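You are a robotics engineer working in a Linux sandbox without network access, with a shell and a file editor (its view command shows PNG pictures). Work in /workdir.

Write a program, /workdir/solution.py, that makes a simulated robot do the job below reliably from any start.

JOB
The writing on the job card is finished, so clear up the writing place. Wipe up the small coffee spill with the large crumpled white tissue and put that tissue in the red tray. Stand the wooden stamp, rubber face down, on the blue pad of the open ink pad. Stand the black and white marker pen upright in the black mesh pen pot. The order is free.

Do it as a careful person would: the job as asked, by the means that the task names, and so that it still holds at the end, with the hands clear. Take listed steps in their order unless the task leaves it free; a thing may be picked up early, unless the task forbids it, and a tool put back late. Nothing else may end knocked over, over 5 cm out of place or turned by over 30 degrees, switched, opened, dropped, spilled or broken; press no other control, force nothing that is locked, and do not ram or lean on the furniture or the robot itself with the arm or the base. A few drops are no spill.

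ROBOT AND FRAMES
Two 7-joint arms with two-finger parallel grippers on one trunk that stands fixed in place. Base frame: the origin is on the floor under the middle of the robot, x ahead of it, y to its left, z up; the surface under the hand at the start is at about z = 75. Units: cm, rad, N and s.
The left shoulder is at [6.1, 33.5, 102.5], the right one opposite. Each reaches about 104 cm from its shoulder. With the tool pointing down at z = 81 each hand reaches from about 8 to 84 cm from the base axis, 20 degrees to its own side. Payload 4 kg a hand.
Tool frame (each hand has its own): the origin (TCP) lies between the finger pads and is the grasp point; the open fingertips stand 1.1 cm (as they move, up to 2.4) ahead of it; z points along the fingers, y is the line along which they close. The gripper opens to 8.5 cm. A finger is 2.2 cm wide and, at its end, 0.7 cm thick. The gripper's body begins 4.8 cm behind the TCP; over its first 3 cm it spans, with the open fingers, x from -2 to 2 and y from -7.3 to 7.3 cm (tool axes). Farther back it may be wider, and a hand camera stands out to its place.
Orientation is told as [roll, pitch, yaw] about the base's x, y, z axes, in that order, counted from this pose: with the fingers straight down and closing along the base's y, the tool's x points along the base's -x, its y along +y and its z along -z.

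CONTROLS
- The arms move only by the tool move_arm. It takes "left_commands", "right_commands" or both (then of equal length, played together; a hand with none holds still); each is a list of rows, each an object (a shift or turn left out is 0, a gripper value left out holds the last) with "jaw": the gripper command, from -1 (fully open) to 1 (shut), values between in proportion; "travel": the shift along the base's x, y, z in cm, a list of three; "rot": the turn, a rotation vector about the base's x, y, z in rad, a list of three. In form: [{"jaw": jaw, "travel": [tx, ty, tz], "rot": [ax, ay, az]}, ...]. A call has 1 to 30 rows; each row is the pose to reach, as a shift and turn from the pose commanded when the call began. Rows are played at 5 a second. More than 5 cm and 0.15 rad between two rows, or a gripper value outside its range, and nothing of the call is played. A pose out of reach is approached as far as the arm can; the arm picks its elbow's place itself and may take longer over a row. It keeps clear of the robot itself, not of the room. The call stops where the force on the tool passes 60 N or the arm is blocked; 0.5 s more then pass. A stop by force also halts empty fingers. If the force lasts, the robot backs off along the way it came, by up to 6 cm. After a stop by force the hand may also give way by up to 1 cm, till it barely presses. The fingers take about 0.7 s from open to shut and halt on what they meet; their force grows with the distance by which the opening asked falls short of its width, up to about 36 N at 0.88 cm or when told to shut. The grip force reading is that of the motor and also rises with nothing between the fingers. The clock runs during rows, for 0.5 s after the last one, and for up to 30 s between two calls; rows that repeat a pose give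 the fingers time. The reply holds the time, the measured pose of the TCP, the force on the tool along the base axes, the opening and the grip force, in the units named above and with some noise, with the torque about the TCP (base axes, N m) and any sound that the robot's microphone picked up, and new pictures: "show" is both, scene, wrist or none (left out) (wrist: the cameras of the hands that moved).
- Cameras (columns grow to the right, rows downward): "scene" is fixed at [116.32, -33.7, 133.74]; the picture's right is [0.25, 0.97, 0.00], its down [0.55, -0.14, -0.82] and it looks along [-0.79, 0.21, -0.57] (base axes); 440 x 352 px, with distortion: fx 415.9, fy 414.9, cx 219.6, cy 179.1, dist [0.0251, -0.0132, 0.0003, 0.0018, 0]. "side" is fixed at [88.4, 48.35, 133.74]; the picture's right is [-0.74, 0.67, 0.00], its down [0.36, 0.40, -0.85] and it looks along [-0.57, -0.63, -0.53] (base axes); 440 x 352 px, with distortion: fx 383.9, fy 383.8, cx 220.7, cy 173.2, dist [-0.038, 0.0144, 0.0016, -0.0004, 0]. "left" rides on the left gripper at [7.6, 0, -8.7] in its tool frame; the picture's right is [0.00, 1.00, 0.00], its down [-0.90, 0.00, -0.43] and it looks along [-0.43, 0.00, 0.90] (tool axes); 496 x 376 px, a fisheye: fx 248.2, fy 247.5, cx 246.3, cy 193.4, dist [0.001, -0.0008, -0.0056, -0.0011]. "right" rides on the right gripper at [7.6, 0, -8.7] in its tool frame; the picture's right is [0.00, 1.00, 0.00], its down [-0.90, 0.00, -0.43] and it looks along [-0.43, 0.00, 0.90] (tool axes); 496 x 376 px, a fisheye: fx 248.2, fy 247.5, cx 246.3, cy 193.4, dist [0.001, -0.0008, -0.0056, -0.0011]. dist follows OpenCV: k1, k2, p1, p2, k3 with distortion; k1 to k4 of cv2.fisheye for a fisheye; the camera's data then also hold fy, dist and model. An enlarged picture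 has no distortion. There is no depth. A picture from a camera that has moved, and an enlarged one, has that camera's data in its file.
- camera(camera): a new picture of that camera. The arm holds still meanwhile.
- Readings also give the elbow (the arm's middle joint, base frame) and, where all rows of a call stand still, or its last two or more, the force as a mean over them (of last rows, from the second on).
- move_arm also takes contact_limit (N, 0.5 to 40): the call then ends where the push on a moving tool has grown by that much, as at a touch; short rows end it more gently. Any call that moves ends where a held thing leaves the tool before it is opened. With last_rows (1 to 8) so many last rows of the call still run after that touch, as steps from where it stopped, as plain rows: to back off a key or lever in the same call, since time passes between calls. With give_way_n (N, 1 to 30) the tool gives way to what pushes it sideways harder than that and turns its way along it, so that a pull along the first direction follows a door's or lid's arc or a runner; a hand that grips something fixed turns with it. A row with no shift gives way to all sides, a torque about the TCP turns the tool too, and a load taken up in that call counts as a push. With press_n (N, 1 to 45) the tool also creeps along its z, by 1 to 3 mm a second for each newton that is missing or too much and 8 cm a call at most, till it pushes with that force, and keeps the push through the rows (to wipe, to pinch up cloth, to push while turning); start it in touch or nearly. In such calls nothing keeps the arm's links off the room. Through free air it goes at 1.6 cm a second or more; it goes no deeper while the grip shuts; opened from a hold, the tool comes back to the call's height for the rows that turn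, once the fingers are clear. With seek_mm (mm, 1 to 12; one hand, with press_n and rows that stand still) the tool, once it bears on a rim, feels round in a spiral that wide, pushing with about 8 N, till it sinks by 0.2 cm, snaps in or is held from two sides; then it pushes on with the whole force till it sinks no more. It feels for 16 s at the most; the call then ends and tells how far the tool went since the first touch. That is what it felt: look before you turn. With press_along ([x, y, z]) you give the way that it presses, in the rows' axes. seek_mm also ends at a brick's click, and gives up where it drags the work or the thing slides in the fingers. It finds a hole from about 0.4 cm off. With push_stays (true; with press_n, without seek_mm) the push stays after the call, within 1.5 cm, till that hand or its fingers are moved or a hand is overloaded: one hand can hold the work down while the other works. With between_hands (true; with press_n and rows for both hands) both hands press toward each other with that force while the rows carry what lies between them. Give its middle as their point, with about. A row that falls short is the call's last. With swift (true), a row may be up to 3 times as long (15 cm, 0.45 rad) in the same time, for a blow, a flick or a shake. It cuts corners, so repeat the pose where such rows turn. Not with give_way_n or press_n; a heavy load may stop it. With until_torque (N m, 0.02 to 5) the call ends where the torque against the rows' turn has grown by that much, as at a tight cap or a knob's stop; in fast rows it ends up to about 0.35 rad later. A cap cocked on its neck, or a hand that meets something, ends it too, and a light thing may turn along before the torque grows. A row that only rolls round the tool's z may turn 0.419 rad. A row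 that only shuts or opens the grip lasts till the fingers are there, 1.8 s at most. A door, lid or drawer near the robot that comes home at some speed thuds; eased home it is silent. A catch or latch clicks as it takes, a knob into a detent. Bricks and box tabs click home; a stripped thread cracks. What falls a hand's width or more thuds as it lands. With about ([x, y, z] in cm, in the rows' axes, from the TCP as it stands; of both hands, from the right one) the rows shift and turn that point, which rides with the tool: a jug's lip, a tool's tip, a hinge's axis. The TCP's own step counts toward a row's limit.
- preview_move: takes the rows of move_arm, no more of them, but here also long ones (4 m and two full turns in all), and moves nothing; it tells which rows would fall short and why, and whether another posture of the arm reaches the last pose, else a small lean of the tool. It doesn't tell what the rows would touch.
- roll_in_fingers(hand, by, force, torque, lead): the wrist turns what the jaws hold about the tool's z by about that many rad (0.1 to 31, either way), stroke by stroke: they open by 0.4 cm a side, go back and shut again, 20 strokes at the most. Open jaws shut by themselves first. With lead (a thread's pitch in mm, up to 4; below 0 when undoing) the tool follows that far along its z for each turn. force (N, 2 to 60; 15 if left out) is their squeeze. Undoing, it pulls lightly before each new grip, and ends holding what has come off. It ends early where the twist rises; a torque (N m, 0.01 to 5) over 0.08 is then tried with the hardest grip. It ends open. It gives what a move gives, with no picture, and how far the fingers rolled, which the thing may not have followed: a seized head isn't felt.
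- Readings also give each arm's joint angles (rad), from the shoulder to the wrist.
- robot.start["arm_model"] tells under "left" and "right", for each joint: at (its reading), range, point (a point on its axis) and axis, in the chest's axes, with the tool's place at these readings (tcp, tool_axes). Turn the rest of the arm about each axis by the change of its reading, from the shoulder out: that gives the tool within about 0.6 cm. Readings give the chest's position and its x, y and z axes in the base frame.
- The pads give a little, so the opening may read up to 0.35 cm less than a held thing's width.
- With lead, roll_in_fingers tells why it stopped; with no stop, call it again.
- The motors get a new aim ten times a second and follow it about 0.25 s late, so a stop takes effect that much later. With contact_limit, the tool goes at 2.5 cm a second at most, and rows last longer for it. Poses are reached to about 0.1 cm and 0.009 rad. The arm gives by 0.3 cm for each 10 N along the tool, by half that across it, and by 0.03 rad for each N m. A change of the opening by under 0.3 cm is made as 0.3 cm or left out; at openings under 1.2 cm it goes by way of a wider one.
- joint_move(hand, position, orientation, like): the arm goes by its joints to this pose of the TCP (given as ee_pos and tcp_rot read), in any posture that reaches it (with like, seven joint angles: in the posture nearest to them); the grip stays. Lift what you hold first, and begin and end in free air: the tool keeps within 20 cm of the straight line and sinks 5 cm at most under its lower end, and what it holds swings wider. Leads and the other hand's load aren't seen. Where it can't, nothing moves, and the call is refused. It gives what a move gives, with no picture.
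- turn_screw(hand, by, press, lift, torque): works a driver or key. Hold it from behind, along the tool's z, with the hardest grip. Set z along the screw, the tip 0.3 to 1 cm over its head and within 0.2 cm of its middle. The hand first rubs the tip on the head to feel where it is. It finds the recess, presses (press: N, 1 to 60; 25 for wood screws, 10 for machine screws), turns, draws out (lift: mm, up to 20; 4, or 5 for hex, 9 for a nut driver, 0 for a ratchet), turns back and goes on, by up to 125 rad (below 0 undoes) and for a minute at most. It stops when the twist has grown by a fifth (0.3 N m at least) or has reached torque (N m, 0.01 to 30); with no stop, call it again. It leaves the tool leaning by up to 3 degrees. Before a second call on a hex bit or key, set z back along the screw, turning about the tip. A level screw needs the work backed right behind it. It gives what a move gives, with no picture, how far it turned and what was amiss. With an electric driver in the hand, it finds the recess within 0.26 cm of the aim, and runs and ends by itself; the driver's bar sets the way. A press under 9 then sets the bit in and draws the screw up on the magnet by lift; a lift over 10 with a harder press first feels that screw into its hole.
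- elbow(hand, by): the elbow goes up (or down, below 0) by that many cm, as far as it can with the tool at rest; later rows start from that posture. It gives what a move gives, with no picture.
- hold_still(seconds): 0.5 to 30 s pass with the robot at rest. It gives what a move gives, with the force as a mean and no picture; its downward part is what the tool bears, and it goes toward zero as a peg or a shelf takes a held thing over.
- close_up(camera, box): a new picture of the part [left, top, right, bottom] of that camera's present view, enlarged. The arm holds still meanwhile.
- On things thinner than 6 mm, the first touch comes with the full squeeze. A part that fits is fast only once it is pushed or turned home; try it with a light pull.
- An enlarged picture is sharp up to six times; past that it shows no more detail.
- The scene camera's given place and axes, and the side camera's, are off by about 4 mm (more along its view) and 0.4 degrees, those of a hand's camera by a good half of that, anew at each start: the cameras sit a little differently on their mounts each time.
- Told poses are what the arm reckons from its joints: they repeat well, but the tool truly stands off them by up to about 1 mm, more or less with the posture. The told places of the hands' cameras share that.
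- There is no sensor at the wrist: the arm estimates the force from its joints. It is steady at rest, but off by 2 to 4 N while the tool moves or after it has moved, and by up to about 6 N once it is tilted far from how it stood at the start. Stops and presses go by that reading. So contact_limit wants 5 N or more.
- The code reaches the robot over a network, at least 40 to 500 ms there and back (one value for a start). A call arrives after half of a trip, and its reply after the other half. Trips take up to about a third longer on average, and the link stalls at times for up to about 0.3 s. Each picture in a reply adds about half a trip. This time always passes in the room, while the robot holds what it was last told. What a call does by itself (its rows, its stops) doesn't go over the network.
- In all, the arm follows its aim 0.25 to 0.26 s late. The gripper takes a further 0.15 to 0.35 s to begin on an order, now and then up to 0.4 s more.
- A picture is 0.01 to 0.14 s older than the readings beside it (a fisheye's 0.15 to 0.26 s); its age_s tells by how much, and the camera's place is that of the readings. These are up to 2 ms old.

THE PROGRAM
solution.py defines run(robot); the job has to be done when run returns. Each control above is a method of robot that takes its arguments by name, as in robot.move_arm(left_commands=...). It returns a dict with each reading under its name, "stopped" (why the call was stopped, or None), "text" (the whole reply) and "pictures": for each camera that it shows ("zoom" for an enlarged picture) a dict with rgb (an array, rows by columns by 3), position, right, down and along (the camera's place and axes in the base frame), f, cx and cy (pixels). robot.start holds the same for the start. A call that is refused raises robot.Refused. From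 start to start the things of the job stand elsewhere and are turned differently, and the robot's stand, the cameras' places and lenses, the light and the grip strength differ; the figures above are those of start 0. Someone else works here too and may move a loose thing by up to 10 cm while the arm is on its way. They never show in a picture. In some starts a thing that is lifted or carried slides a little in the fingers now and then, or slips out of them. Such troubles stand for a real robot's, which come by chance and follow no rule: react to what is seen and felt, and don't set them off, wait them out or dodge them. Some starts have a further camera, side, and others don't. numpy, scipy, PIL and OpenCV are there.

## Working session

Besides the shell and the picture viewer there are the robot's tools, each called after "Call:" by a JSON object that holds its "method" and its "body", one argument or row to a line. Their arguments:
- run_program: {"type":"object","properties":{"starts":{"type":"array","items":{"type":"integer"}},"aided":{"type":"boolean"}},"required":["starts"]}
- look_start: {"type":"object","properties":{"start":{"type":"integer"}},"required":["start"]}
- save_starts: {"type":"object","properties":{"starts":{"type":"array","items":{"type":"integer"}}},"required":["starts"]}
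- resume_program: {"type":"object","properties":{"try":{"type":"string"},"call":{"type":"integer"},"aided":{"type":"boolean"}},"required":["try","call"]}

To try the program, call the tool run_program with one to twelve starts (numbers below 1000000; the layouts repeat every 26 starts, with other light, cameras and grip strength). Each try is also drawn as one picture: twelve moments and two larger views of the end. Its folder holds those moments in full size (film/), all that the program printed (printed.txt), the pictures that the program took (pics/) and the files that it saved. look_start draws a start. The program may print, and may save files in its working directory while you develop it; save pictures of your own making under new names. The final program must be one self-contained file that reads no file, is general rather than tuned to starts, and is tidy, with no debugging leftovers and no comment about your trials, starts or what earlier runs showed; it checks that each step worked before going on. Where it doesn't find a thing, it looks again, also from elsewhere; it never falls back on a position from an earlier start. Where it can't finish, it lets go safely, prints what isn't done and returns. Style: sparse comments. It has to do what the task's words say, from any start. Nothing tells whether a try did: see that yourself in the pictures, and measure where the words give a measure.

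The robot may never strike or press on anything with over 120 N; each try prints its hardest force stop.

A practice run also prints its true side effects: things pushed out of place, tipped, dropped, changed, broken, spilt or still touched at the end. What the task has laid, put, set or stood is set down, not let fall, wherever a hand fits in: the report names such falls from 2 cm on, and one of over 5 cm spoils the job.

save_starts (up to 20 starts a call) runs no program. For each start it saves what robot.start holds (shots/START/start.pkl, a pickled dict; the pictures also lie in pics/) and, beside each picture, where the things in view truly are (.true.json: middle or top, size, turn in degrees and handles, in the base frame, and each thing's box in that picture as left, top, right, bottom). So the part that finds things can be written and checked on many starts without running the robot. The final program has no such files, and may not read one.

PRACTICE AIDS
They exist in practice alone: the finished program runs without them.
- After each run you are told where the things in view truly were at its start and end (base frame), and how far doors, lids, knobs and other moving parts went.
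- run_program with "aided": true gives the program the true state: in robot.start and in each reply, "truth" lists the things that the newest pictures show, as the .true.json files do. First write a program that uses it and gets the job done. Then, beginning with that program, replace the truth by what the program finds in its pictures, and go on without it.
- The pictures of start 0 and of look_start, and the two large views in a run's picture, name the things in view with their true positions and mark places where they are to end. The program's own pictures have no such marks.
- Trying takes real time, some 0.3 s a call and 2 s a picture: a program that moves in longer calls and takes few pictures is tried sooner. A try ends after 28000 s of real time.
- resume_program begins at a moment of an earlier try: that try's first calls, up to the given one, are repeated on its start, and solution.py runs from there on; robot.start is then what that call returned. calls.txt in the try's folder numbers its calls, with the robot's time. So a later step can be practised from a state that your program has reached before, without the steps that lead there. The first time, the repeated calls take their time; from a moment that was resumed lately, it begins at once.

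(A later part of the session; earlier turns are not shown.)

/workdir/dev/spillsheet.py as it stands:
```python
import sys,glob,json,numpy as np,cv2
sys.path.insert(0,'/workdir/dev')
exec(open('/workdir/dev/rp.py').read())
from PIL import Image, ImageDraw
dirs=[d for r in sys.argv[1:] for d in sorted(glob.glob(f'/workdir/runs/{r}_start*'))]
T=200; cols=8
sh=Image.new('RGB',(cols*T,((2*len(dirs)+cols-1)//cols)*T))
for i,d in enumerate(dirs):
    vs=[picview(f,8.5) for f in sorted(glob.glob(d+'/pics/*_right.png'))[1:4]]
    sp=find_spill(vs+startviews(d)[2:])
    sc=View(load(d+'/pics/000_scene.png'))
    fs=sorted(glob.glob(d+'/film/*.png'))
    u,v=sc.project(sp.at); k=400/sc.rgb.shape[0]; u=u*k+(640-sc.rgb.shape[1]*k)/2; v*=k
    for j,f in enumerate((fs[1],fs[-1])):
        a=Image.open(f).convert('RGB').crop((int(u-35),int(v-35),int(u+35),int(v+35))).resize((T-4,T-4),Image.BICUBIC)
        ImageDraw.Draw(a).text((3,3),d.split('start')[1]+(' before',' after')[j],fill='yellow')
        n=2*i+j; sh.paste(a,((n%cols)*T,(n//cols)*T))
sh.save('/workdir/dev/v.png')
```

View /workdir/dev/v.png

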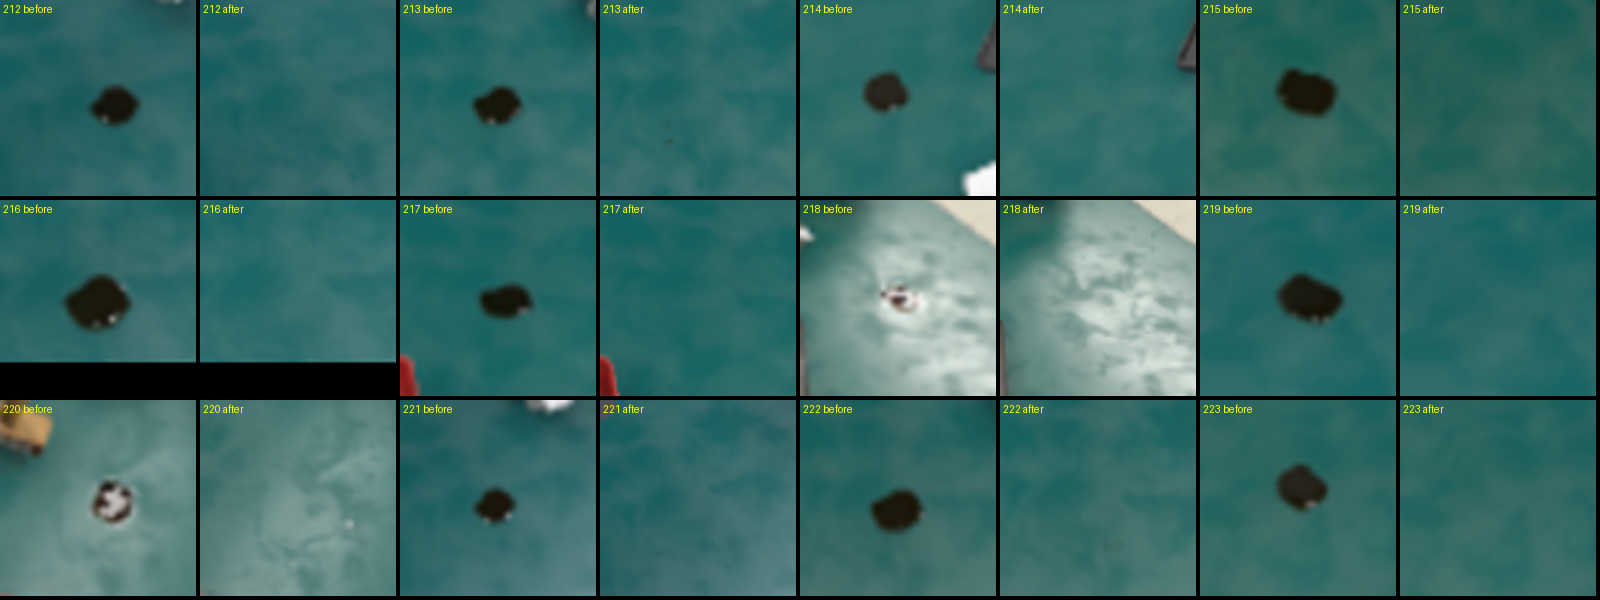

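Call:
{"method": "run_program", "body": {
  "starts": [224,225,226,227,228,229,230,231,232,233,234,235]
}}

```text
start 224: the program ran to its end; ended at 186 s after 79 calls; force stops 0; side effects: none; picture: runs/051_start224/film.png
truly, at the start (base frame, cm): large crumpled tissue middle [55.1, 3.1, 76.3], its own corners [[60.7, 2.7, 77.1], [57.2, 1.9, 75.4], [50.2, 4.5, 75.0], [49.9, 4.5, 77.1]], 29% lying open; reject tray top [63.3, -21.1, 75.4], turned 5.0 degrees; rubber stamp middle [44.9, -0.6, 78.9], turned -143.0 degrees; ink pad top [36.4, -17.4, 76.4], turned -55.0 degrees; marker pen middle [45.0, 11.0, 75.9], turned 90.0 degrees; pen pot top [61.3, -41.9, 75.4], turned -146.0 degrees; pen pot middle [61.3, -41.9, 79.9], turned -146.0 degrees; white tub lid middle [75.0, -35.0, 82.9], turned 90.0 degrees; red reject tray middle [63.3, -21.1, 76.4], turned 5.0 degrees; packing carton right flap middle [62.3, -56.4, 86.3], turned to 5.0 degrees (shut -90.0, open 60.0); white parts tub middle [75.0, -35.0, 79.0], turned 90.0 degrees; job card middle [45.0, 11.0, 75.0], turned -94.0 degrees; ink pad middle [39.4, -15.3, 75.8], turned -55.0 degrees; flask cup middle [74.0, 25.0, 98.2], turned 90.0 degrees; mug middle [69.0, 11.0, 79.7], turned -130.0 degrees; vacuum flask middle [74.0, 25.0, 87.6], turned 90.0 degrees
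truly, at the end (base frame, cm): large crumpled tissue middle [63.3, -22.0, 75.9], its own corners [[65.0, -21.2, 75.5], [63.6, -21.4, 75.4], [61.7, -20.9, 75.4], [61.0, -24.8, 76.7]], 14% lying open; reject tray top [63.3, -21.1, 75.4], turned 5.0 degrees; rubber stamp middle [36.5, -17.3, 80.3], turned 127.0 degrees; ink pad top [36.4, -17.4, 76.4], turned -55.0 degrees; marker pen middle [61.2, -42.4, 82.1], turned -96.0 degrees; pen pot top [61.3, -41.9, 75.4], turned -146.0 degrees; white tub lid middle [75.0, -35.0, 82.9], turned 90.0 degrees; pen pot middle [61.3, -41.9, 79.9], turned -146.0 degrees; red reject tray middle [63.3, -21.1, 76.4], turned 5.0 degrees; white parts tub middle [75.0, -35.0, 79.0], turned 90.0 degrees; packing carton right flap middle [62.3, -56.4, 86.3], turned to 5.0 degrees (shut -90.0, open 60.0); ink pad middle [39.4, -15.3, 75.8], turned -55.0 degrees; clear clip base middle [59.0, 55.1, 75.6], turned 78.0 degrees; clear clip base middle [59.2, 45.9, 75.6], turned -3.0 degrees; clear clip base middle [60.9, 53.4, 75.7], turned -86.0 degrees; clear clip base middle [61.1, 50.1, 75.7], turned -21.0 degrees
truly, parts that move: packing carton right flap turns from -90 (shut) to 60 (open) degrees: 5 at the start, 5 to 5 on the way, 5 at the end; packing carton back flap turns from -90 (shut) to 60 (open) degrees: 4 at the start, 4 to 4 on the way, 4 at the end; packing carton front flap turns from -90 (shut) to 60 (open) degrees: 6 at the start, 6 to 6 on the way, 6 at the end; packing carton left flap turns from -90 (shut) to 60 (open) degrees: 7 at the start, 7 to 7 on the way, 7 at the end
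The writing place is cleared.

start 225: the program ran to its end; ended at 192 s after 77 calls; force stops 0; side effects: none; picture: runs/051_start225/film.png
truly, at the start (base frame, cm): large crumpled tissue middle [60.1, 3.2, 76.3], its own corners [[65.7, 2.7, 77.1], [62.2, 1.9, 75.4], [55.2, 4.5, 75.0], [54.9, 4.6, 77.1]], 29% lying open; reject tray top [45.5, -30.3, 75.4], turned -43.0 degrees; rubber stamp middle [35.0, 1.7, 78.9], turned 65.0 degrees; ink pad top [43.6, -15.5, 76.4], turned 39.0 degrees; marker pen middle [50.0, 11.0, 75.9], turned 90.0 degrees; pen pot top [58.5, -42.5, 75.4], turned 7.0 degrees; pen pot middle [58.5, -42.5, 79.9], turned 7.0 degrees; red reject tray middle [45.5, -30.3, 76.4], turned -43.0 degrees; packing carton right flap middle [67.3, -56.3, 86.3], turned to 5.0 degrees (shut -90.0, open 60.0); white tub lid middle [80.0, -35.0, 82.9], turned 90.0 degrees; ink pad middle [41.3, -12.7, 75.8], turned 39.0 degrees; job card middle [50.0, 11.0, 75.0], turned -94.0 degrees; white parts tub middle [80.0, -35.0, 79.0], turned 90.0 degrees; flask cup middle [79.0, 25.0, 98.2], turned 90.0 degrees; packing carton back flap middle [57.5, -70.5, 86.8], turned to 4.0 degrees (shut -90.0, open 60.0); mug middle [74.0, 11.0, 79.7], turned -130.0 degrees
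truly, at the end (base frame, cm): large crumpled tissue middle [46.7, -29.4, 75.8], its own corners [[46.8, -31.1, 75.4], [46.1, -31.3, 75.6], [45.1, -29.3, 75.5], [46.4, -25.9, 77.2]], 14% lying open; reject tray top [45.5, -30.3, 75.4], turned -43.0 degrees; rubber stamp middle [43.9, -15.0, 80.3], turned 41.0 degrees; ink pad top [43.6, -15.5, 76.4], turned 39.0 degrees; marker pen middle [58.6, -43.1, 82.1], turned -95.0 degrees; pen pot top [58.5, -42.5, 75.4], turned 7.0 degrees; packing carton right flap middle [67.3, -56.3, 86.3], turned to 5.0 degrees (shut -90.0, open 60.0); packing carton back flap middle [57.5, -70.5, 86.8], turned to 4.0 degrees (shut -90.0, open 60.0); pen pot middle [58.5, -42.5, 79.9], turned 7.0 degrees; red reject tray middle [45.5, -30.3, 76.4], turned -43.0 degrees; packing carton middle [68.0, -70.0, 78.1], turned 93.0 degrees; packing carton front flap middle [78.7, -69.4, 86.7], turned to 6.0 degrees (shut -90.0, open 60.0); white tub lid middle [80.0, -35.0, 82.9], turned 90.0 degrees; packing carton left flap middle [68.8, -83.8, 86.3], turned to 7.0 degrees (shut -90.0, open 60.0); white parts tub middle [80.0, -35.0, 79.0], turned 90.0 degrees; clear clip base middle [64.0, 55.1, 75.6], turned 78.0 degrees
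truly, parts that move: packing carton right flap turns from -90 (shut) to 60 (open) degrees: 5 at the start, 5 to 5 on the way, 5 at the end; packing carton back flap turns from -90 (shut) to 60 (open) degrees: 4 at the start, 4 to 4 on the way, 4 at the end; packing carton front flap turns from -90 (shut) to 60 (open) degrees: 6 at the start, 6 to 6 on the way, 6 at the end; packing carton left flap turns from -90 (shut) to 60 (open) degrees: 7 at the start, 7 to 7 on the way, 7 at the end
The writing place is cleared.

start 226: the program ran to its end; ended at 189 s after 78 calls; force stops 0; side effects: none; picture: runs/051_start226/film.png
truly, at the start (base frame, cm): large crumpled tissue middle [55.1, -1.9, 76.3], its own corners [[60.7, -2.3, 77.1], [57.2, -3.1, 75.4], [50.2, -0.5, 75.0], [49.9, -0.4, 77.1]], 29% lying open; reject tray top [57.1, -28.3, 75.4], turned 69.0 degrees; rubber stamp middle [35.0, 0.5, 78.9], turned -85.0 degrees; ink pad top [38.2, -22.9, 76.4], turned 43.0 degrees; marker pen middle [45.0, 6.0, 75.9], turned 90.0 degrees; pen pot top [39.9, -42.1, 75.4], turned 90.0 degrees; job card middle [45.0, 6.0, 75.0], turned -94.0 degrees; pen pot middle [39.9, -42.1, 79.9], turned 90.0 degrees; ink pad middle [35.7, -20.3, 75.8], turned 43.0 degrees; red reject tray middle [57.1, -28.3, 76.4], turned 69.0 degrees; packing carton right flap middle [62.3, -61.3, 86.3], turned to 5.0 degrees (shut -90.0, open 60.0); mug middle [69.0, 6.0, 79.7], turned -130.0 degrees; white tub lid middle [75.0, -40.0, 82.9], turned 90.0 degrees; flask cup middle [74.0, 20.0, 98.2], turned 90.0 degrees; white parts tub middle [75.0, -40.0, 79.0], turned 90.0 degrees
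truly, at the end (base frame, cm): large crumpled tissue middle [57.3, -28.3, 75.7], its own corners [[57.0, -26.5, 75.4], [56.8, -27.8, 75.5], [56.2, -29.3, 75.5], [58.9, -31.8, 76.2]], 15% lying open; reject tray top [57.1, -28.3, 75.4], turned 69.0 degrees; rubber stamp middle [38.1, -23.0, 80.3], turned -142.0 degrees; ink pad top [38.2, -22.9, 76.4], turned 43.0 degrees; marker pen middle [39.7, -42.7, 82.1], turned -111.0 degrees; pen pot top [39.9, -42.1, 75.4], turned 90.0 degrees; packing carton right flap middle [62.3, -61.3, 86.3], turned to 5.0 degrees (shut -90.0, open 60.0); pen pot middle [39.9, -42.1, 79.9], turned 90.0 degrees; white tub lid middle [75.0, -40.0, 82.9], turned 90.0 degrees; red reject tray middle [57.1, -28.3, 76.4], turned 69.0 degrees; white parts tub middle [75.0, -40.0, 79.0], turned 90.0 degrees; packing carton back flap middle [52.5, -75.5, 86.8], turned to 4.0 degrees (shut -90.0, open 60.0); ink pad middle [35.7, -20.3, 75.8], turned 43.0 degrees; packing carton front flap middle [73.7, -74.4, 86.7], turned to 6.0 degrees (shut -90.0, open 60.0); packing carton middle [63.0, -75.0, 78.1], turned 93.0 degrees; clear clip base middle [59.0, 50.1, 75.6], turned 78.0 degrees
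truly, parts that move: packing carton right flap turns from -90 (shut) to 60 (open) degrees: 5 at the start, 5 to 5 on the way, 5 at the end; clip thumb lever turns from 0 (shut) to 8 (open) degrees: -0 at the start, -0 to -0 on the way, -0 at the end; clip thumb lever turns from 0 (shut) to 8 (open) degrees: -0 at the start, -0 to -0 on the way, -0 at the end; clip thumb lever turns from 0 (shut) to 8 (open) degrees: -0 at the start, -0 to -0 on the way, -0 at the end; packing carton back flap turns from -90 (shut) to 60 (open) degrees: 4 at the start, 4 to 4 on the way, 4 at the end; packing carton front flap turns from -90 (shut) to 60 (open) degrees: 6 at the start, 6 to 6 on the way, 6 at the end
Setback: stopped in row 5 (right hand): the held thing left the tool; the commanded pose is now the measured one
The writing place is cleared.

start 227: the program ran to its end; ended at 177 s after 69 calls; force stops 0; side effects: none; picture: runs/051_start227/film.png
truly, at the start (base frame, cm): large crumpled tissue middle [55.1, 8.1, 76.3], its own corners [[60.7, 7.7, 77.1], [57.2, 6.9, 75.4], [50.2, 9.5, 75.0], [49.9, 9.6, 77.1]], 29% lying open; reject tray top [57.8, -30.0, 75.4], turned -136.0 degrees; rubber stamp middle [34.6, 7.8, 78.9], turned 50.0 degrees; ink pad top [31.8, -27.9, 76.4], turned 2.0 degrees; marker pen middle [45.0, 16.0, 75.9], turned 90.0 degrees; pen pot top [43.7, -41.8, 75.4], turned -5.0 degrees; packing carton right flap middle [62.3, -51.3, 86.3], turned to 5.0 degrees (shut -90.0, open 60.0); pen pot middle [43.7, -41.8, 79.9], turned -5.0 degrees; packing carton back flap middle [52.5, -65.5, 86.8], turned to 4.0 degrees (shut -90.0, open 60.0); red reject tray middle [57.8, -30.0, 76.4], turned -136.0 degrees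; job card middle [45.0, 16.0, 75.0], turned -94.0 degrees; white tub lid middle [75.0, -30.0, 82.9], turned 90.0 degrees; flask cup middle [74.0, 30.0, 98.2], turned 90.0 degrees; ink pad middle [31.6, -24.3, 75.8], turned 2.0 degrees; mug middle [69.0, 16.0, 79.7], turned -130.0 degrees; white parts tub middle [75.0, -30.0, 79.0], turned 90.0 degrees
truly, at the end (base frame, cm): large crumpled tissue middle [58.6, -30.3, 76.6], its own corners [[60.9, -29.1, 76.1], [58.3, -30.2, 75.6], [57.9, -30.5, 75.4], [57.7, -33.4, 78.6]], 10% lying open; reject tray top [57.8, -30.0, 75.4], turned -136.0 degrees; rubber stamp middle [31.8, -27.9, 80.3], turned 4.0 degrees; ink pad top [31.8, -27.9, 76.4], turned 2.0 degrees; marker pen middle [43.9, -42.5, 82.1], turned -96.0 degrees; pen pot top [43.7, -41.8, 75.4], turned -5.0 degrees; pen pot middle [43.7, -41.8, 79.9], turned -5.0 degrees; ink pad middle [31.6, -24.3, 75.8], turned 2.0 degrees; red reject tray middle [57.8, -30.0, 76.4], turned -136.0 degrees; packing carton right flap middle [62.3, -51.3, 86.3], turned to 5.0 degrees (shut -90.0, open 60.0); packing carton back flap middle [52.5, -65.5, 86.8], turned to 4.0 degrees (shut -90.0, open 60.0); clear clip base middle [59.2, 51.0, 75.6], turned -3.0 degrees; clear clip base middle [59.0, 60.1, 75.6], turned 78.0 degrees; clear clip base middle [59.6, 48.1, 75.7], turned 179.0 degrees; clear clip base middle [61.1, 55.1, 75.7], turned -21.0 degrees; clear clip base middle [61.5, 52.5, 75.7], turned 175.0 degrees
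truly, parts that move: packing carton right flap turns from -90 (shut) to 60 (open) degrees: 5 at the start, 5 to 5 on the way, 5 at the end; packing carton back flap turns from -90 (shut) to 60 (open) degrees: 4 at the start, 4 to 4 on the way, 4 at the end; packing carton front flap turns from -90 (shut) to 60 (open) degrees: 6 at the start, 6 to 6 on the way, 6 at the end; packing carton left flap turns from -90 (shut) to 60 (open) degrees: 7 at the start, 7 to 7 on the way, 7 at the end
The writing place is cleared.

start 228: the program ran to its end; ended at 221 s after 77 calls; force stops 0; side effects: none; picture: runs/051_start228/film.png
truly, at the start (base frame, cm): large crumpled tissue middle [55.1, -1.9, 76.3], its own corners [[60.7, -2.3, 77.1], [57.2, -3.1, 75.4], [50.2, -0.5, 75.0], [49.9, -0.4, 77.1]], 29% lying open; reject tray top [61.9, -32.3, 75.4], turned -84.0 degrees; rubber stamp middle [39.6, -4.8, 78.9], turned 69.0 degrees; ink pad top [37.3, -16.5, 76.4], turned 114.0 degrees; marker pen middle [45.0, 6.0, 75.9], turned 90.0 degrees; pen pot top [37.9, -51.9, 75.4], turned -76.0 degrees; flask cup middle [74.0, 20.0, 98.2], turned 90.0 degrees; pen pot middle [37.9, -51.9, 79.9], turned -76.0 degrees; mug middle [69.0, 6.0, 79.7], turned -130.0 degrees; red reject tray middle [61.9, -32.3, 76.4], turned -84.0 degrees; vacuum flask middle [74.0, 20.0, 87.6], turned 90.0 degrees; job card middle [45.0, 6.0, 75.0], turned -94.0 degrees; packing carton right flap middle [62.3, -61.3, 86.3], turned to 5.0 degrees (shut -90.0, open 60.0); white tub lid middle [75.0, -40.0, 82.9], turned 90.0 degrees; ink pad middle [34.0, -18.0, 75.8], turned 114.0 degrees; white parts tub middle [75.0, -40.0, 79.0], turned 90.0 degrees
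truly, at the end (base frame, cm): large crumpled tissue middle [61.2, -32.6, 76.2], its own corners [[61.8, -34.8, 75.4], [62.1, -33.1, 75.6], [61.0, -31.2, 75.4], [58.5, -30.1, 77.5]], 14% lying open; reject tray top [61.9, -32.3, 75.4], turned -84.0 degrees; rubber stamp middle [37.3, -16.5, 80.3], turned 113.0 degrees; ink pad top [37.3, -16.5, 76.4], turned 114.0 degrees; marker pen middle [37.8, -52.7, 82.1], turned -111.0 degrees; pen pot top [37.9, -51.9, 75.4], turned -76.0 degrees; pen pot middle [37.9, -51.9, 79.9], turned -76.0 degrees; packing carton back flap middle [52.5, -75.5, 86.8], turned to 4.0 degrees (shut -90.0, open 60.0); packing carton right flap middle [62.3, -61.3, 86.3], turned to 5.0 degrees (shut -90.0, open 60.0); clear clip base middle [59.0, 50.1, 75.6], turned 78.0 degrees; clip thumb lever middle [57.7, 63.6, 75.8], turned to -0.0 degrees (shut 0.0, open 8.0); clear clip base middle [60.9, 48.5, 75.7], turned -86.0 degrees; clear clip base middle [59.2, 41.0, 75.6], turned -3.0 degrees; clear clip base middle [61.1, 45.1, 75.7], turned -21.0 degrees; clear clip base middle [63.1, 50.1, 75.6], turned 143.0 degrees; clip thumb lever middle [57.7, 67.9, 75.8], turned to -0.0 degrees (shut 0.0, open 8.0)
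truly, parts that move: packing carton right flap turns from -90 (shut) to 60 (open) degrees: 5 at the start, 5 to 5 on the way, 5 at the end; clip thumb lever turns from 0 (shut) to 8 (open) degrees: -0 at the start, -0 to -0 on the way, -0 at the end; clip thumb lever turns from 0 (shut) to 8 (open) degrees: -0 at the start, -0 to -0 on the way, -0 at the end; clip thumb lever turns from 0 (shut) to 8 (open) degrees: -0 at the start, -0 to -0 on the way, -0 at the end; packing carton back flap turns from -90 (shut) to 60 (open) degrees: 4 at the start, 4 to 4 on the way, 4 at the end; packing carton front flap turns from -90 (shut) to 60 (open) degrees: 6 at the start, 6 to 6 on the way, 6 at the end; packing carton left flap turns from -90 (shut) to 60 (open) degrees: 7 at the start, 7 to 7 on the way, 7 at the end
The writing place is cleared.

start 229: the program ran to its end; ended at 186 s after 76 calls; force stops 0; side effects: none; picture: runs/051_start229/film.png
truly, at the start (base frame, cm): large crumpled tissue middle [55.1, 8.1, 76.3], its own corners [[60.7, 7.7, 77.1], [57.2, 6.9, 75.4], [50.2, 9.5, 75.0], [49.9, 9.6, 77.1]], 29% lying open; reject tray top [48.8, -3.9, 75.4], turned -6.0 degrees; rubber stamp middle [30.9, -8.1, 78.9], turned 143.0 degrees; ink pad top [34.1, -29.0, 76.4], turned 19.0 degrees; marker pen middle [45.0, 16.0, 75.9], turned 90.0 degrees; pen pot top [45.4, -45.6, 75.4], turned -75.0 degrees; pen pot middle [45.4, -45.6, 79.9], turned -75.0 degrees; ink pad middle [32.9, -25.6, 75.8], turned 19.0 degrees; red reject tray middle [48.8, -3.9, 76.4], turned -6.0 degrees; job card middle [45.0, 16.0, 75.0], turned -94.0 degrees; packing carton right flap middle [62.3, -51.3, 86.3], turned to 5.0 degrees (shut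 -90.0, open 60.0); white tub lid middle [75.0, -30.0, 82.9], turned 90.0 degrees; white parts tub middle [75.0, -30.0, 79.0], turned 90.0 degrees; packing carton back flap middle [52.5, -65.5, 86.8], turned to 4.0 degrees (shut -90.0, open 60.0); mug middle [69.0, 16.0, 79.7], turned -130.0 degrees
truly, at the end (base frame, cm): large crumpled tissue middle [49.1, -3.8, 76.2], its own corners [[50.4, -4.6, 75.4], [49.8, -3.9, 75.5], [48.1, -3.7, 75.5], [46.7, -6.0, 77.5]], 10% lying open; reject tray top [48.8, -3.9, 75.4], turned -6.0 degrees; rubber stamp middle [34.4, -28.9, 80.3], turned -159.0 degrees; ink pad top [34.1, -29.0, 76.4], turned 19.0 degrees; marker pen middle [45.4, -46.2, 82.1], turned -97.0 degrees; pen pot top [45.4, -45.6, 75.4], turned -75.0 degrees; pen pot middle [45.4, -45.6, 79.9], turned -75.0 degrees; packing carton back flap middle [52.5, -65.5, 86.8], turned to 4.0 degrees (shut -90.0, open 60.0); packing carton right flap middle [62.3, -51.3, 86.3], turned to 5.0 degrees (shut -90.0, open 60.0); ink pad middle [32.9, -25.6, 75.8], turned 19.0 degrees; packing carton middle [63.0, -65.0, 78.1], turned 93.0 degrees; clear clip base middle [59.2, 51.0, 75.6], turned -3.0 degrees; clear clip base middle [59.0, 60.1, 75.6], turned 78.0 degrees; clear clip base middle [59.6, 48.1, 75.7], turned 179.0 degrees; clear clip base middle [61.1, 55.1, 75.7], turned -21.0 degrees; packing carton front flap middle [73.7, -64.4, 86.7], turned to 6.0 degrees (shut -90.0, open 60.0)
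truly, parts that move: packing carton right flap turns from -90 (shut) to 60 (open) degrees: 5 at the start, 5 to 5 on the way, 5 at the end; packing carton back flap turns from -90 (shut) to 60 (open) degrees: 4 at the start, 4 to 4 on the way, 4 at the end; packing carton front flap turns from -90 (shut) to 60 (open) degrees: 6 at the start, 6 to 6 on the way, 6 at the end; packing carton left flap turns from -90 (shut) to 60 (open) degrees: 7 at the start, 7 to 7 on the way, 7 at the end
The writing place is cleared.

start 230: the program ran to its end; ended at 202 s after 78 calls; force stops 0; side effects: none; picture: runs/051_start230/film.png
truly, at the start (base frame, cm): large crumpled tissue middle [55.1, -1.9, 76.3], its own corners [[60.7, -2.3, 77.1], [57.2, -3.1, 75.4], [50.2, -0.5, 75.0], [49.9, -0.5, 77.1]], 29% lying open; reject tray top [59.0, -44.5, 75.4], turned 85.0 degrees; rubber stamp middle [34.2, -0.9, 78.9], turned 100.0 degrees; ink pad top [35.3, -22.4, 76.4], turned 13.0 degrees; marker pen middle [45.0, 6.0, 75.9], turned 90.0 degrees; pen pot top [45.4, -43.7, 75.4], turned 123.0 degrees; pen pot middle [45.4, -43.7, 79.9], turned 123.0 degrees; job card middle [45.0, 6.0, 75.0], turned -94.0 degrees; packing carton right flap middle [62.3, -61.4, 86.3], turned to 5.0 degrees (shut -90.0, open 60.0); ink pad middle [34.5, -18.9, 75.8], turned 13.0 degrees; red reject tray middle [59.0, -44.5, 76.4], turned 85.0 degrees; packing carton back flap middle [52.5, -75.6, 86.8], turned to 4.0 degrees (shut -90.0, open 60.0); white tub lid middle [75.0, -40.0, 82.9], turned 90.0 degrees; mug middle [69.0, 6.0, 79.7], turned -130.0 degrees; white parts tub middle [75.0, -40.0, 79.0], turned 90.0 degrees; flask cup middle [74.0, 20.0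, 98.2], turned 90.0 degrees
truly, at the end (base frame, cm): large crumpled tissue middle [58.3, -44.6, 75.7], its own corners [[58.4, -42.9, 75.6], [58.4, -43.8, 75.4], [57.2, -45.0, 75.6], [59.1, -48.4, 76.0]], 13% lying open; reject tray top [58.6, -44.4, 75.4], turned 84.0 degrees; rubber stamp middle [35.5, -22.3, 80.3], turned 13.0 degrees; ink pad top [35.3, -22.4, 76.4], turned 13.0 degrees; marker pen middle [45.2, -44.4, 82.1], turned -93.0 degrees; pen pot top [45.4, -43.7, 75.4], turned 123.0 degrees; packing carton right flap middle [62.3, -61.4, 86.3], turned to 5.0 degrees (shut -90.0, open 60.0); white tub lid middle [75.0, -40.0, 82.9], turned 90.0 degrees; red reject tray middle [58.6, -44.4, 76.4], turned 84.0 degrees; pen pot middle [45.4, -43.7, 79.9], turned 123.0 degrees; white parts tub middle [75.0, -40.0, 79.0], turned 90.0 degrees; packing carton back flap middle [52.5, -75.6, 86.8], turned to 4.0 degrees (shut -90.0, open 60.0); packing carton front flap middle [73.7, -74.4, 86.7], turned to 6.0 degrees (shut -90.0, open 60.0); packing carton middle [63.0, -75.0, 78.1], turned 93.0 degrees; ink pad middle [34.5, -18.9, 75.8], turned 13.0 degrees; clear clip base middle [59.0, 50.1, 75.6], turned 78.0 degrees
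truly, parts that move: packing carton right flap turns from -90 (shut) to 60 (open) degrees: 5 at the start, 5 to 5 on the way, 5 at the end; packing carton back flap turns from -90 (shut) to 60 (open) degrees: 4 at the start, 4 to 4 on the way, 4 at the end; clip thumb lever turns from 0 (shut) to 8 (open) degrees: -0 at the start, -0 to -0 on the way, -0 at the end; clip thumb lever turns from 0 (shut) to 8 (open) degrees: -0 at the start, -0 to -0 on the way, -0 at the end; clip thumb lever turns from 0 (shut) to 8 (open) degrees: -0 at the start, -0 to -0 on the way, -0 at the end; packing carton front flap turns from -90 (shut) to 60 (open) degrees: 6 at the start, 6 to 6 on the way, 6 at the end; packing carton left flap turns from -90 (shut) to 60 (open) degrees: 7 at the start, 7 to 7 on the way, 7 at the end
Setback: stopped in row 3 (right hand): the held thing left the tool; the commanded pose is now the measured one
The writing place is cleared.

start 231: the program ran to its end; ended at 210 s after 76 calls; force stops 0; side effects: none; picture: runs/051_start231/film.png
truly, at the start (base frame, cm): large crumpled tissue middle [55.1, 3.1, 76.3], its own corners [[60.7, 2.7, 77.1], [57.2, 1.9, 75.4], [50.2, 4.5, 75.0], [49.9, 4.5, 77.1]], 29% lying open; reject tray top [57.5, -38.9, 75.4], turned -178.0 degrees; rubber stamp middle [35.6, 8.0, 78.9], turned -166.0 degrees; ink pad top [36.1, -17.8, 76.4], turned 93.0 degrees; marker pen middle [45.0, 11.0, 75.9], turned 90.0 degrees; pen pot top [42.6, -53.7, 75.4], turned -171.0 degrees; job card middle [45.0, 11.0, 75.0], turned -94.0 degrees; packing carton right flap middle [62.3, -56.4, 86.3], turned to 5.0 degrees (shut -90.0, open 60.0); red reject tray middle [57.5, -38.9, 76.4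], turned -178.0 degrees; pen pot middle [42.6, -53.7, 79.9], turned -171.0 degrees; ink pad middle [32.5, -18.0, 75.8], turned 93.0 degrees; white tub lid middle [75.0, -35.0, 82.9], turned 90.0 degrees; white parts tub middle [75.0, -35.0, 79.0], turned 90.0 degrees; packing carton back flap middle [52.5, -70.6, 86.8], turned to 4.0 degrees (shut -90.0, open 60.0); mug middle [69.0, 11.0, 79.7], turned -130.0 degrees; flask cup middle [74.0, 25.0, 98.2], turned 90.0 degrees
truly, at the end (base frame, cm): large crumpled tissue middle [57.8, -39.8, 76.1], its own corners [[59.5, -40.4, 75.6], [58.6, -39.4, 75.4], [55.9, -39.0, 75.5], [54.9, -41.8, 76.9]], 13% lying open; reject tray top [57.5, -38.9, 75.4], turned -178.0 degrees; rubber stamp middle [36.1, -17.8, 80.3], turned -87.0 degrees; ink pad top [36.1, -17.8, 76.4], turned 93.0 degrees; marker pen middle [42.8, -54.8, 82.1], turned -93.0 degrees; pen pot top [42.6, -53.7, 75.4], turned -170.0 degrees; pen pot middle [42.6, -53.7, 79.9], turned -170.0 degrees; packing carton back flap middle [52.5, -70.6, 86.8], turned to 4.0 degrees (shut -90.0, open 60.0); packing carton right flap middle [62.3, -56.4, 86.3], turned to 5.0 degrees (shut -90.0, open 60.0); red reject tray middle [57.5, -38.9, 76.4], turned -178.0 degrees; packing carton middle [63.0, -70.0, 78.1], turned 93.0 degrees; clear clip base middle [59.0, 55.1, 75.6], turned 78.0 degrees; clear clip base middle [59.2, 45.9, 75.6], turned -3.0 degrees; clear clip base middle [60.9, 53.4, 75.7], turned -86.0 degrees; clear clip base middle [61.1, 50.1, 75.7], turned -21.0 degrees; clear clip base middle [59.6, 43.1, 75.7], turned 179.0 degrees
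truly, parts that move: packing carton right flap turns from -90 (shut) to 60 (open) degrees: 5 at the start, 5 to 5 on the way, 5 at the end; packing carton back flap turns from -90 (shut) to 60 (open) degrees: 4 at the start, 4 to 4 on the way, 4 at the end; packing carton front flap turns from -90 (shut) to 60 (open) degrees: 6 at the start, 6 to 6 on the way, 6 at the end; packing carton left flap turns from -90 (shut) to 60 (open) degrees: 7 at the start, 7 to 7 on the way, 7 at the end
The writing place is cleared.

start 232: the program ran to its end; ended at 212 s after 79 calls; force stops 0; side effects: none; picture: runs/051_start232/film.png
truly, at the start (base frame, cm): large crumpled tissue middle [50.1, -1.9, 76.3], its own corners [[55.7, -2.3, 77.1], [52.2, -3.1, 75.4], [45.2, -0.5, 75.0], [44.9, -0.5, 77.1]], 29% lying open; reject tray top [52.5, -47.3, 75.4], turned 49.0 degrees; rubber stamp middle [24.4, -15.9, 78.9], turned -31.0 degrees; ink pad top [37.0, -13.7, 76.4], turned -111.0 degrees; marker pen middle [40.0, 6.0, 75.9], turned 90.0 degrees; pen pot top [26.0, -29.6, 75.4], turned 172.0 degrees; packing carton right flap middle [57.3, -61.4, 86.3], turned to 5.0 degrees (shut -90.0, open 60.0); red reject tray middle [52.5, -47.3, 76.4], turned 49.0 degrees; white tub lid middle [70.0, -40.0, 82.9], turned 90.0 degrees; pen pot middle [26.0, -29.6, 79.9], turned 172.0 degrees; job card middle [40.0, 6.0, 75.0], turned -94.0 degrees; white parts tub middle [70.0, -40.0, 79.0], turned 90.0 degrees; packing carton back flap middle [47.5, -75.6, 86.8], turned to 4.0 degrees (shut -90.0, open 60.0); ink pad middle [40.4, -15.0, 75.8], turned -111.0 degrees; flask cup middle [69.0, 20.0, 98.2], turned 90.0 degrees; mug middle [64.0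, 6.0, 79.7], turned -130.0 degrees
truly, at the end (base frame, cm): large crumpled tissue middle [51.0, -46.2, 75.9], its own corners [[47.9, -47.8, 76.1], [50.1, -47.8, 75.4], [53.4, -46.2, 75.4], [52.3, -46.3, 75.5]], 12% lying open; reject tray top [52.5, -47.3, 75.4], turned 49.0 degrees; rubber stamp middle [37.2, -13.9, 80.3], turned -114.0 degrees; ink pad top [37.0, -13.7, 76.4], turned -111.0 degrees; marker pen middle [25.8, -30.3, 82.1], turned -123.0 degrees; pen pot top [26.0, -29.6, 75.4], turned 172.0 degrees; ink pad middle [40.4, -15.0, 75.8], turned -111.0 degrees; pen pot middle [26.0, -29.6, 79.9], turned 172.0 degrees; job card middle [40.0, 6.0, 75.0], turned -94.0 degrees; clear clip base middle [54.0, 50.1, 75.6], turned 78.0 degrees; clip thumb lever middle [52.7, 63.6, 75.8], turned to -0.0 degrees (shut 0.0, open 8.0); clear clip base middle [55.9, 48.4, 75.7], turned -86.0 degrees; clear clip base middle [54.2, 40.9, 75.6], turned -3.0 degrees; clear clip base middle [56.1, 45.1, 75.7], turned -21.0 degrees; clear clip base middle [58.2, 50.0, 75.6], turned 143.0 degrees; mug middle [64.0, 6.0, 79.7], turned -130.0 degrees
truly, parts that move: packing carton right flap turns from -90 (shut) to 60 (open) degrees: 5 at the start, 5 to 5 on the way, 5 at the end; packing carton back flap turns from -90 (shut) to 60 (open) degrees: 4 at the start, 4 to 4 on the way, 4 at the end; clip thumb lever turns from 0 (shut) to 8 (open) degrees: -0 at the start, -0 to -0 on the way, -0 at the end; packing carton front flap turns from -90 (shut) to 60 (open) degrees: 6 at the start, 6 to 6 on the way, 6 at the end; packing carton left flap turns from -90 (shut) to 60 (open) degrees: 7 at the start, 7 to 7 on the way, 7 at the end
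The writing place is cleared.

start 233: the program ran to its end; ended at 204 s after 77 calls; force stops 0; side effects: none; picture: runs/051_start233/film.png
truly, at the start (base frame, cm): large crumpled tissue middle [55.1, 3.1, 76.3], its own corners [[60.7, 2.7, 77.1], [57.2, 1.9, 75.4], [50.2, 4.5, 75.0], [49.9, 4.5, 77.1]], 29% lying open; reject tray top [48.5, -16.5, 75.4], turned -71.0 degrees; rubber stamp middle [36.9, 14.0, 78.9], turned 76.0 degrees; ink pad top [33.7, -18.7, 76.4], turned -1.0 degrees; marker pen middle [45.0, 11.0, 75.9], turned 90.0 degrees; pen pot top [59.2, -48.9, 75.4], turned -73.0 degrees; packing carton right flap middle [62.3, -56.4, 86.3], turned to 5.0 degrees (shut -90.0, open 60.0); pen pot middle [59.2, -48.9, 79.9], turned -73.0 degrees; job card middle [45.0, 11.0, 75.0], turned -94.0 degrees; white tub lid middle [75.0, -35.0, 82.9], turned 90.0 degrees; flask cup middle [74.0, 25.0, 98.2], turned 90.0 degrees; red reject tray middle [48.5, -16.5, 76.4], turned -71.0 degrees; white parts tub middle [75.0, -35.0, 79.0], turned 90.0 degrees; mug middle [69.0, 11.0, 79.7], turned -130.0 degrees; packing carton back flap middle [52.5, -70.6, 86.8], turned to 4.0 degrees (shut -90.0, open 60.0); vacuum flask middle [74.0, 25.0, 87.6], turned 90.0 degrees
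truly, at the end (base frame, cm): large crumpled tissue middle [47.5, -16.6, 76.0], its own corners [[49.0, -19.0, 75.6], [48.5, -17.6, 75.4], [47.8, -15.5, 75.4], [45.2, -13.9, 77.4]], 13% lying open; reject tray top [48.5, -16.5, 75.4], turned -71.0 degrees; rubber stamp middle [33.7, -18.6, 80.3], turned -1.0 degrees; ink pad top [33.8, -18.7, 76.4], turned -1.0 degrees; marker pen middle [59.3, -49.6, 82.1], turned -99.0 degrees; pen pot top [59.2, -48.9, 75.4], turned -73.0 degrees; packing carton right flap middle [62.3, -56.4, 86.3], turned to 5.0 degrees (shut -90.0, open 60.0); packing carton back flap middle [52.5, -70.6, 86.8], turned to 4.0 degrees (shut -90.0, open 60.0); pen pot middle [59.2, -48.9, 79.9], turned -73.0 degrees; packing carton middle [63.0, -70.0, 78.1], turned 93.0 degrees; packing carton front flap middle [73.7, -69.4, 86.7], turned to 6.0 degrees (shut -90.0, open 60.0); packing carton left flap middle [63.7, -83.8, 86.3], turned to 7.0 degrees (shut -90.0, open 60.0); white tub lid middle [75.0, -35.0, 82.9], turned 90.0 degrees; white parts tub middle [75.0, -35.0, 79.0], turned 90.0 degrees; clear clip base middle [59.0, 55.1, 75.6], turned 78.0 degrees; clear clip base middle [59.2, 45.9, 75.6], turned -3.0 degrees
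truly, parts that move: packing carton right flap turns from -90 (shut) to 60 (open) degrees: 5 at the start, 5 to 5 on the way, 5 at the end; packing carton back flap turns from -90 (shut) to 60 (open) degrees: 4 at the start, 4 to 4 on the way, 4 at the end; packing carton front flap turns from -90 (shut) to 60 (open) degrees: 6 at the start, 6 to 6 on the way, 6 at the end; packing carton left flap turns from -90 (shut) to 60 (open) degrees: 7 at the start, 7 to 7 on the way, 7 at the end
The writing place is cleared.

start 234: the program ran to its end; ended at 202 s after 78 calls; force stops 0; side effects: none; picture: runs/051_start234/film.png
truly, at the start (base frame, cm): large crumpled tissue middle [60.1, 3.2, 76.3], its own corners [[65.7, 2.7, 77.1], [62.2, 1.9, 75.4], [55.2, 4.5, 75.0], [54.9, 4.6, 77.1]], 29% lying open; reject tray top [64.0, -39.2, 75.4], turned 0.0 degrees; rubber stamp middle [37.5, 11.5, 78.9], turned 76.0 degrees; ink pad top [50.3, -18.5, 76.4], turned 100.0 degrees; marker pen middle [50.0, 11.0, 75.9], turned 90.0 degrees; pen pot top [49.4, -41.0, 75.4], turned 133.0 degrees; pen pot middle [49.4, -41.0, 79.9], turned 133.0 degrees; job card middle [50.0, 11.0, 75.0], turned -94.0 degrees; packing carton right flap middle [67.3, -56.3, 86.3], turned to 5.0 degrees (shut -90.0, open 60.0); mug middle [74.0, 11.0, 79.7], turned -130.0 degrees; flask cup middle [79.0, 25.0, 98.2], turned 90.0 degrees; red reject tray middle [64.0, -39.2, 76.4], turned 0.0 degrees; packing carton back flap middle [57.5, -70.5, 86.8], turned to 4.0 degrees (shut -90.0, open 60.0); vacuum flask middle [79.0, 25.0, 87.6], turned 90.0 degrees; white tub lid middle [80.0, -35.0, 82.9], turned 90.0 degrees; ink pad middle [46.7, -19.1, 75.8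], turned 100.0 degrees
truly, at the end (base frame, cm): large crumpled tissue middle [63.5, -39.7, 75.9], its own corners [[65.2, -39.6, 75.6], [64.6, -39.5, 75.4], [62.7, -39.1, 75.5], [59.9, -40.5, 76.3]], 14% lying open; reject tray top [64.0, -39.2, 75.4], turned 0.0 degrees; rubber stamp middle [50.1, -18.4, 80.3], turned 100.0 degrees; ink pad top [50.3, -18.5, 76.4], turned 100.0 degrees; marker pen middle [49.4, -41.9, 82.1], turned -92.0 degrees; pen pot top [49.4, -41.0, 75.4], turned 133.0 degrees; pen pot middle [49.4, -41.0, 79.9], turned 133.0 degrees; packing carton right flap middle [67.3, -56.3, 86.3], turned to 5.0 degrees (shut -90.0, open 60.0); red reject tray middle [64.0, -39.2, 76.4], turned 0.0 degrees; ink pad middle [46.7, -19.1, 75.8], turned 100.0 degrees; packing carton back flap middle [57.5, -70.5, 86.8], turned to 4.0 degrees (shut -90.0, open 60.0); white tub lid middle [80.0, -35.0, 82.9], turned 90.0 degrees; clear clip base middle [64.0, 55.1, 75.6], turned 78.0 degrees; clear clip base middle [64.2, 46.0, 75.6], turned -3.0 degrees
truly, parts that move: packing carton right flap turns from -90 (shut) to 60 (open) degrees: 5 at the start, 5 to 5 on the way, 5 at the end; packing carton back flap turns from -90 (shut) to 60 (open) degrees: 4 at the start, 4 to 4 on the way, 4 at the end; packing carton front flap turns from -90 (shut) to 60 (open) degrees: 6 at the start, 6 to 6 on the way, 6 at the end; packing carton left flap turns from -90 (shut) to 60 (open) degrees: 7 at the start, 7 to 7 on the way, 7 at the end
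The writing place is cleared.

start 235: the program ran to its end; ended at 209 s after 76 calls; force stops 0; side effects: none; picture: runs/051_start235/film.png
truly, at the start (base frame, cm): large crumpled tissue middle [55.1, 3.1, 76.3], its own corners [[60.7, 2.7, 77.1], [57.2, 1.9, 75.4], [50.2, 4.5, 75.0], [49.9, 4.6, 77.1]], 29% lying open; reject tray top [62.7, -47.6, 75.4], turned -6.0 degrees; rubber stamp middle [31.5, -12.2, 78.9], turned 178.0 degrees; ink pad top [43.9, -21.8, 76.4], turned 0.0 degrees; marker pen middle [45.0, 11.0, 75.9], turned 90.0 degrees; pen pot top [38.8, -37.9, 75.4], turned 33.0 degrees; packing carton right flap middle [62.3, -56.3, 86.3], turned to 5.0 degrees (shut -90.0, open 60.0); flask cup middle [74.0, 25.0, 98.2], turned 90.0 degrees; pen pot middle [38.8, -37.9, 79.9], turned 33.0 degrees; mug middle [69.0, 11.0, 79.7], turned -130.0 degrees; job card middle [45.0, 11.0, 75.0], turned -94.0 degrees; red reject tray middle [62.7, -47.6, 76.4], turned -6.0 degrees; packing carton back flap middle [52.5, -70.5, 86.8], turned to 4.0 degrees (shut -90.0, open 60.0); vacuum flask middle [74.0, 25.0, 87.6], turned 90.0 degrees; white tub lid middle [75.0, -35.0, 82.9], turned 90.0 degrees; white parts tub middle [75.0, -35.0, 79.0], turned 90.0 degrees
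truly, at the end (base frame, cm): large crumpled tissue middle [62.9, -48.9, 75.7], its own corners [[65.2, -48.3, 75.4], [64.0, -48.3, 75.4], [62.0, -48.2, 75.4], [59.9, -50.5, 77.0]], 15% lying open; reject tray top [62.7, -47.6, 75.4], turned -6.0 degrees; rubber stamp middle [43.9, -21.8, 80.3], turned -180.0 degrees; ink pad top [43.9, -21.8, 76.4], turned 0.0 degrees; marker pen middle [38.4, -38.7, 82.1], turned -141.0 degrees; pen pot top [38.8, -37.9, 75.4], turned 33.0 degrees; pen pot middle [38.8, -37.9, 79.9], turned 33.0 degrees; ink pad middle [43.9, -18.2, 75.8], turned 0.0 degrees; packing carton right flap middle [62.3, -56.3, 86.3], turned to 5.0 degrees (shut -90.0, open 60.0); red reject tray middle [62.7, -47.6, 76.4], turned -6.0 degrees; packing carton back flap middle [52.5, -70.5, 86.8], turned to 4.0 degrees (shut -90.0, open 60.0); clear clip base middle [59.0, 55.1, 75.6], turned 78.0 degrees; clear clip base middle [59.2, 46.0, 75.6], turned -3.0 degrees; clear clip base middle [60.9, 53.5, 75.7], turned -86.0 degrees; clear clip base middle [61.1, 50.1, 75.7], turned -21.0 degrees; clear clip base middle [59.6, 43.1, 75.7], turned 179.0 degrees
truly, parts that move: packing carton right flap turns from -90 (shut) to 60 (open) degrees: 5 at the start, 5 to 5 on the way, 5 at the end; packing carton back flap turns from -90 (shut) to 60 (open) degrees: 4 at the start, 4 to 4 on the way, 4 at the end; packing carton front flap turns from -90 (shut) to 60 (open) degrees: 6 at the start, 6 to 6 on the way, 6 at the end; packing carton left flap turns from -90 (shut) to 60 (open) degrees: 7 at the start, 7 to 7 on the way, 7 at the end
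The writing place is cleared.
```

```bash
cd /workdir; md5sum solution.py; wc -l solution.py; cd /workdir/dev && python3 spillsheet.py 051; ls /workdir/runs | tail -30
```

```text
f2a86c1dbe16881237263190bdaeaf5b  solution.py
1328 solution.py
049_start55
049_start58
049_start67
049_start68
049_start79
049_start82
050_start212
050_start213
050_start214
050_start215
050_start216
050_start217
050_start218
050_start219
050_start220
050_start221
050_start222
050_start223
051_start224
051_start225
051_start226
051_start227
051_start228
051_start229
051_start230
051_start231
051_start232
051_start233
051_start234
051_start235
```

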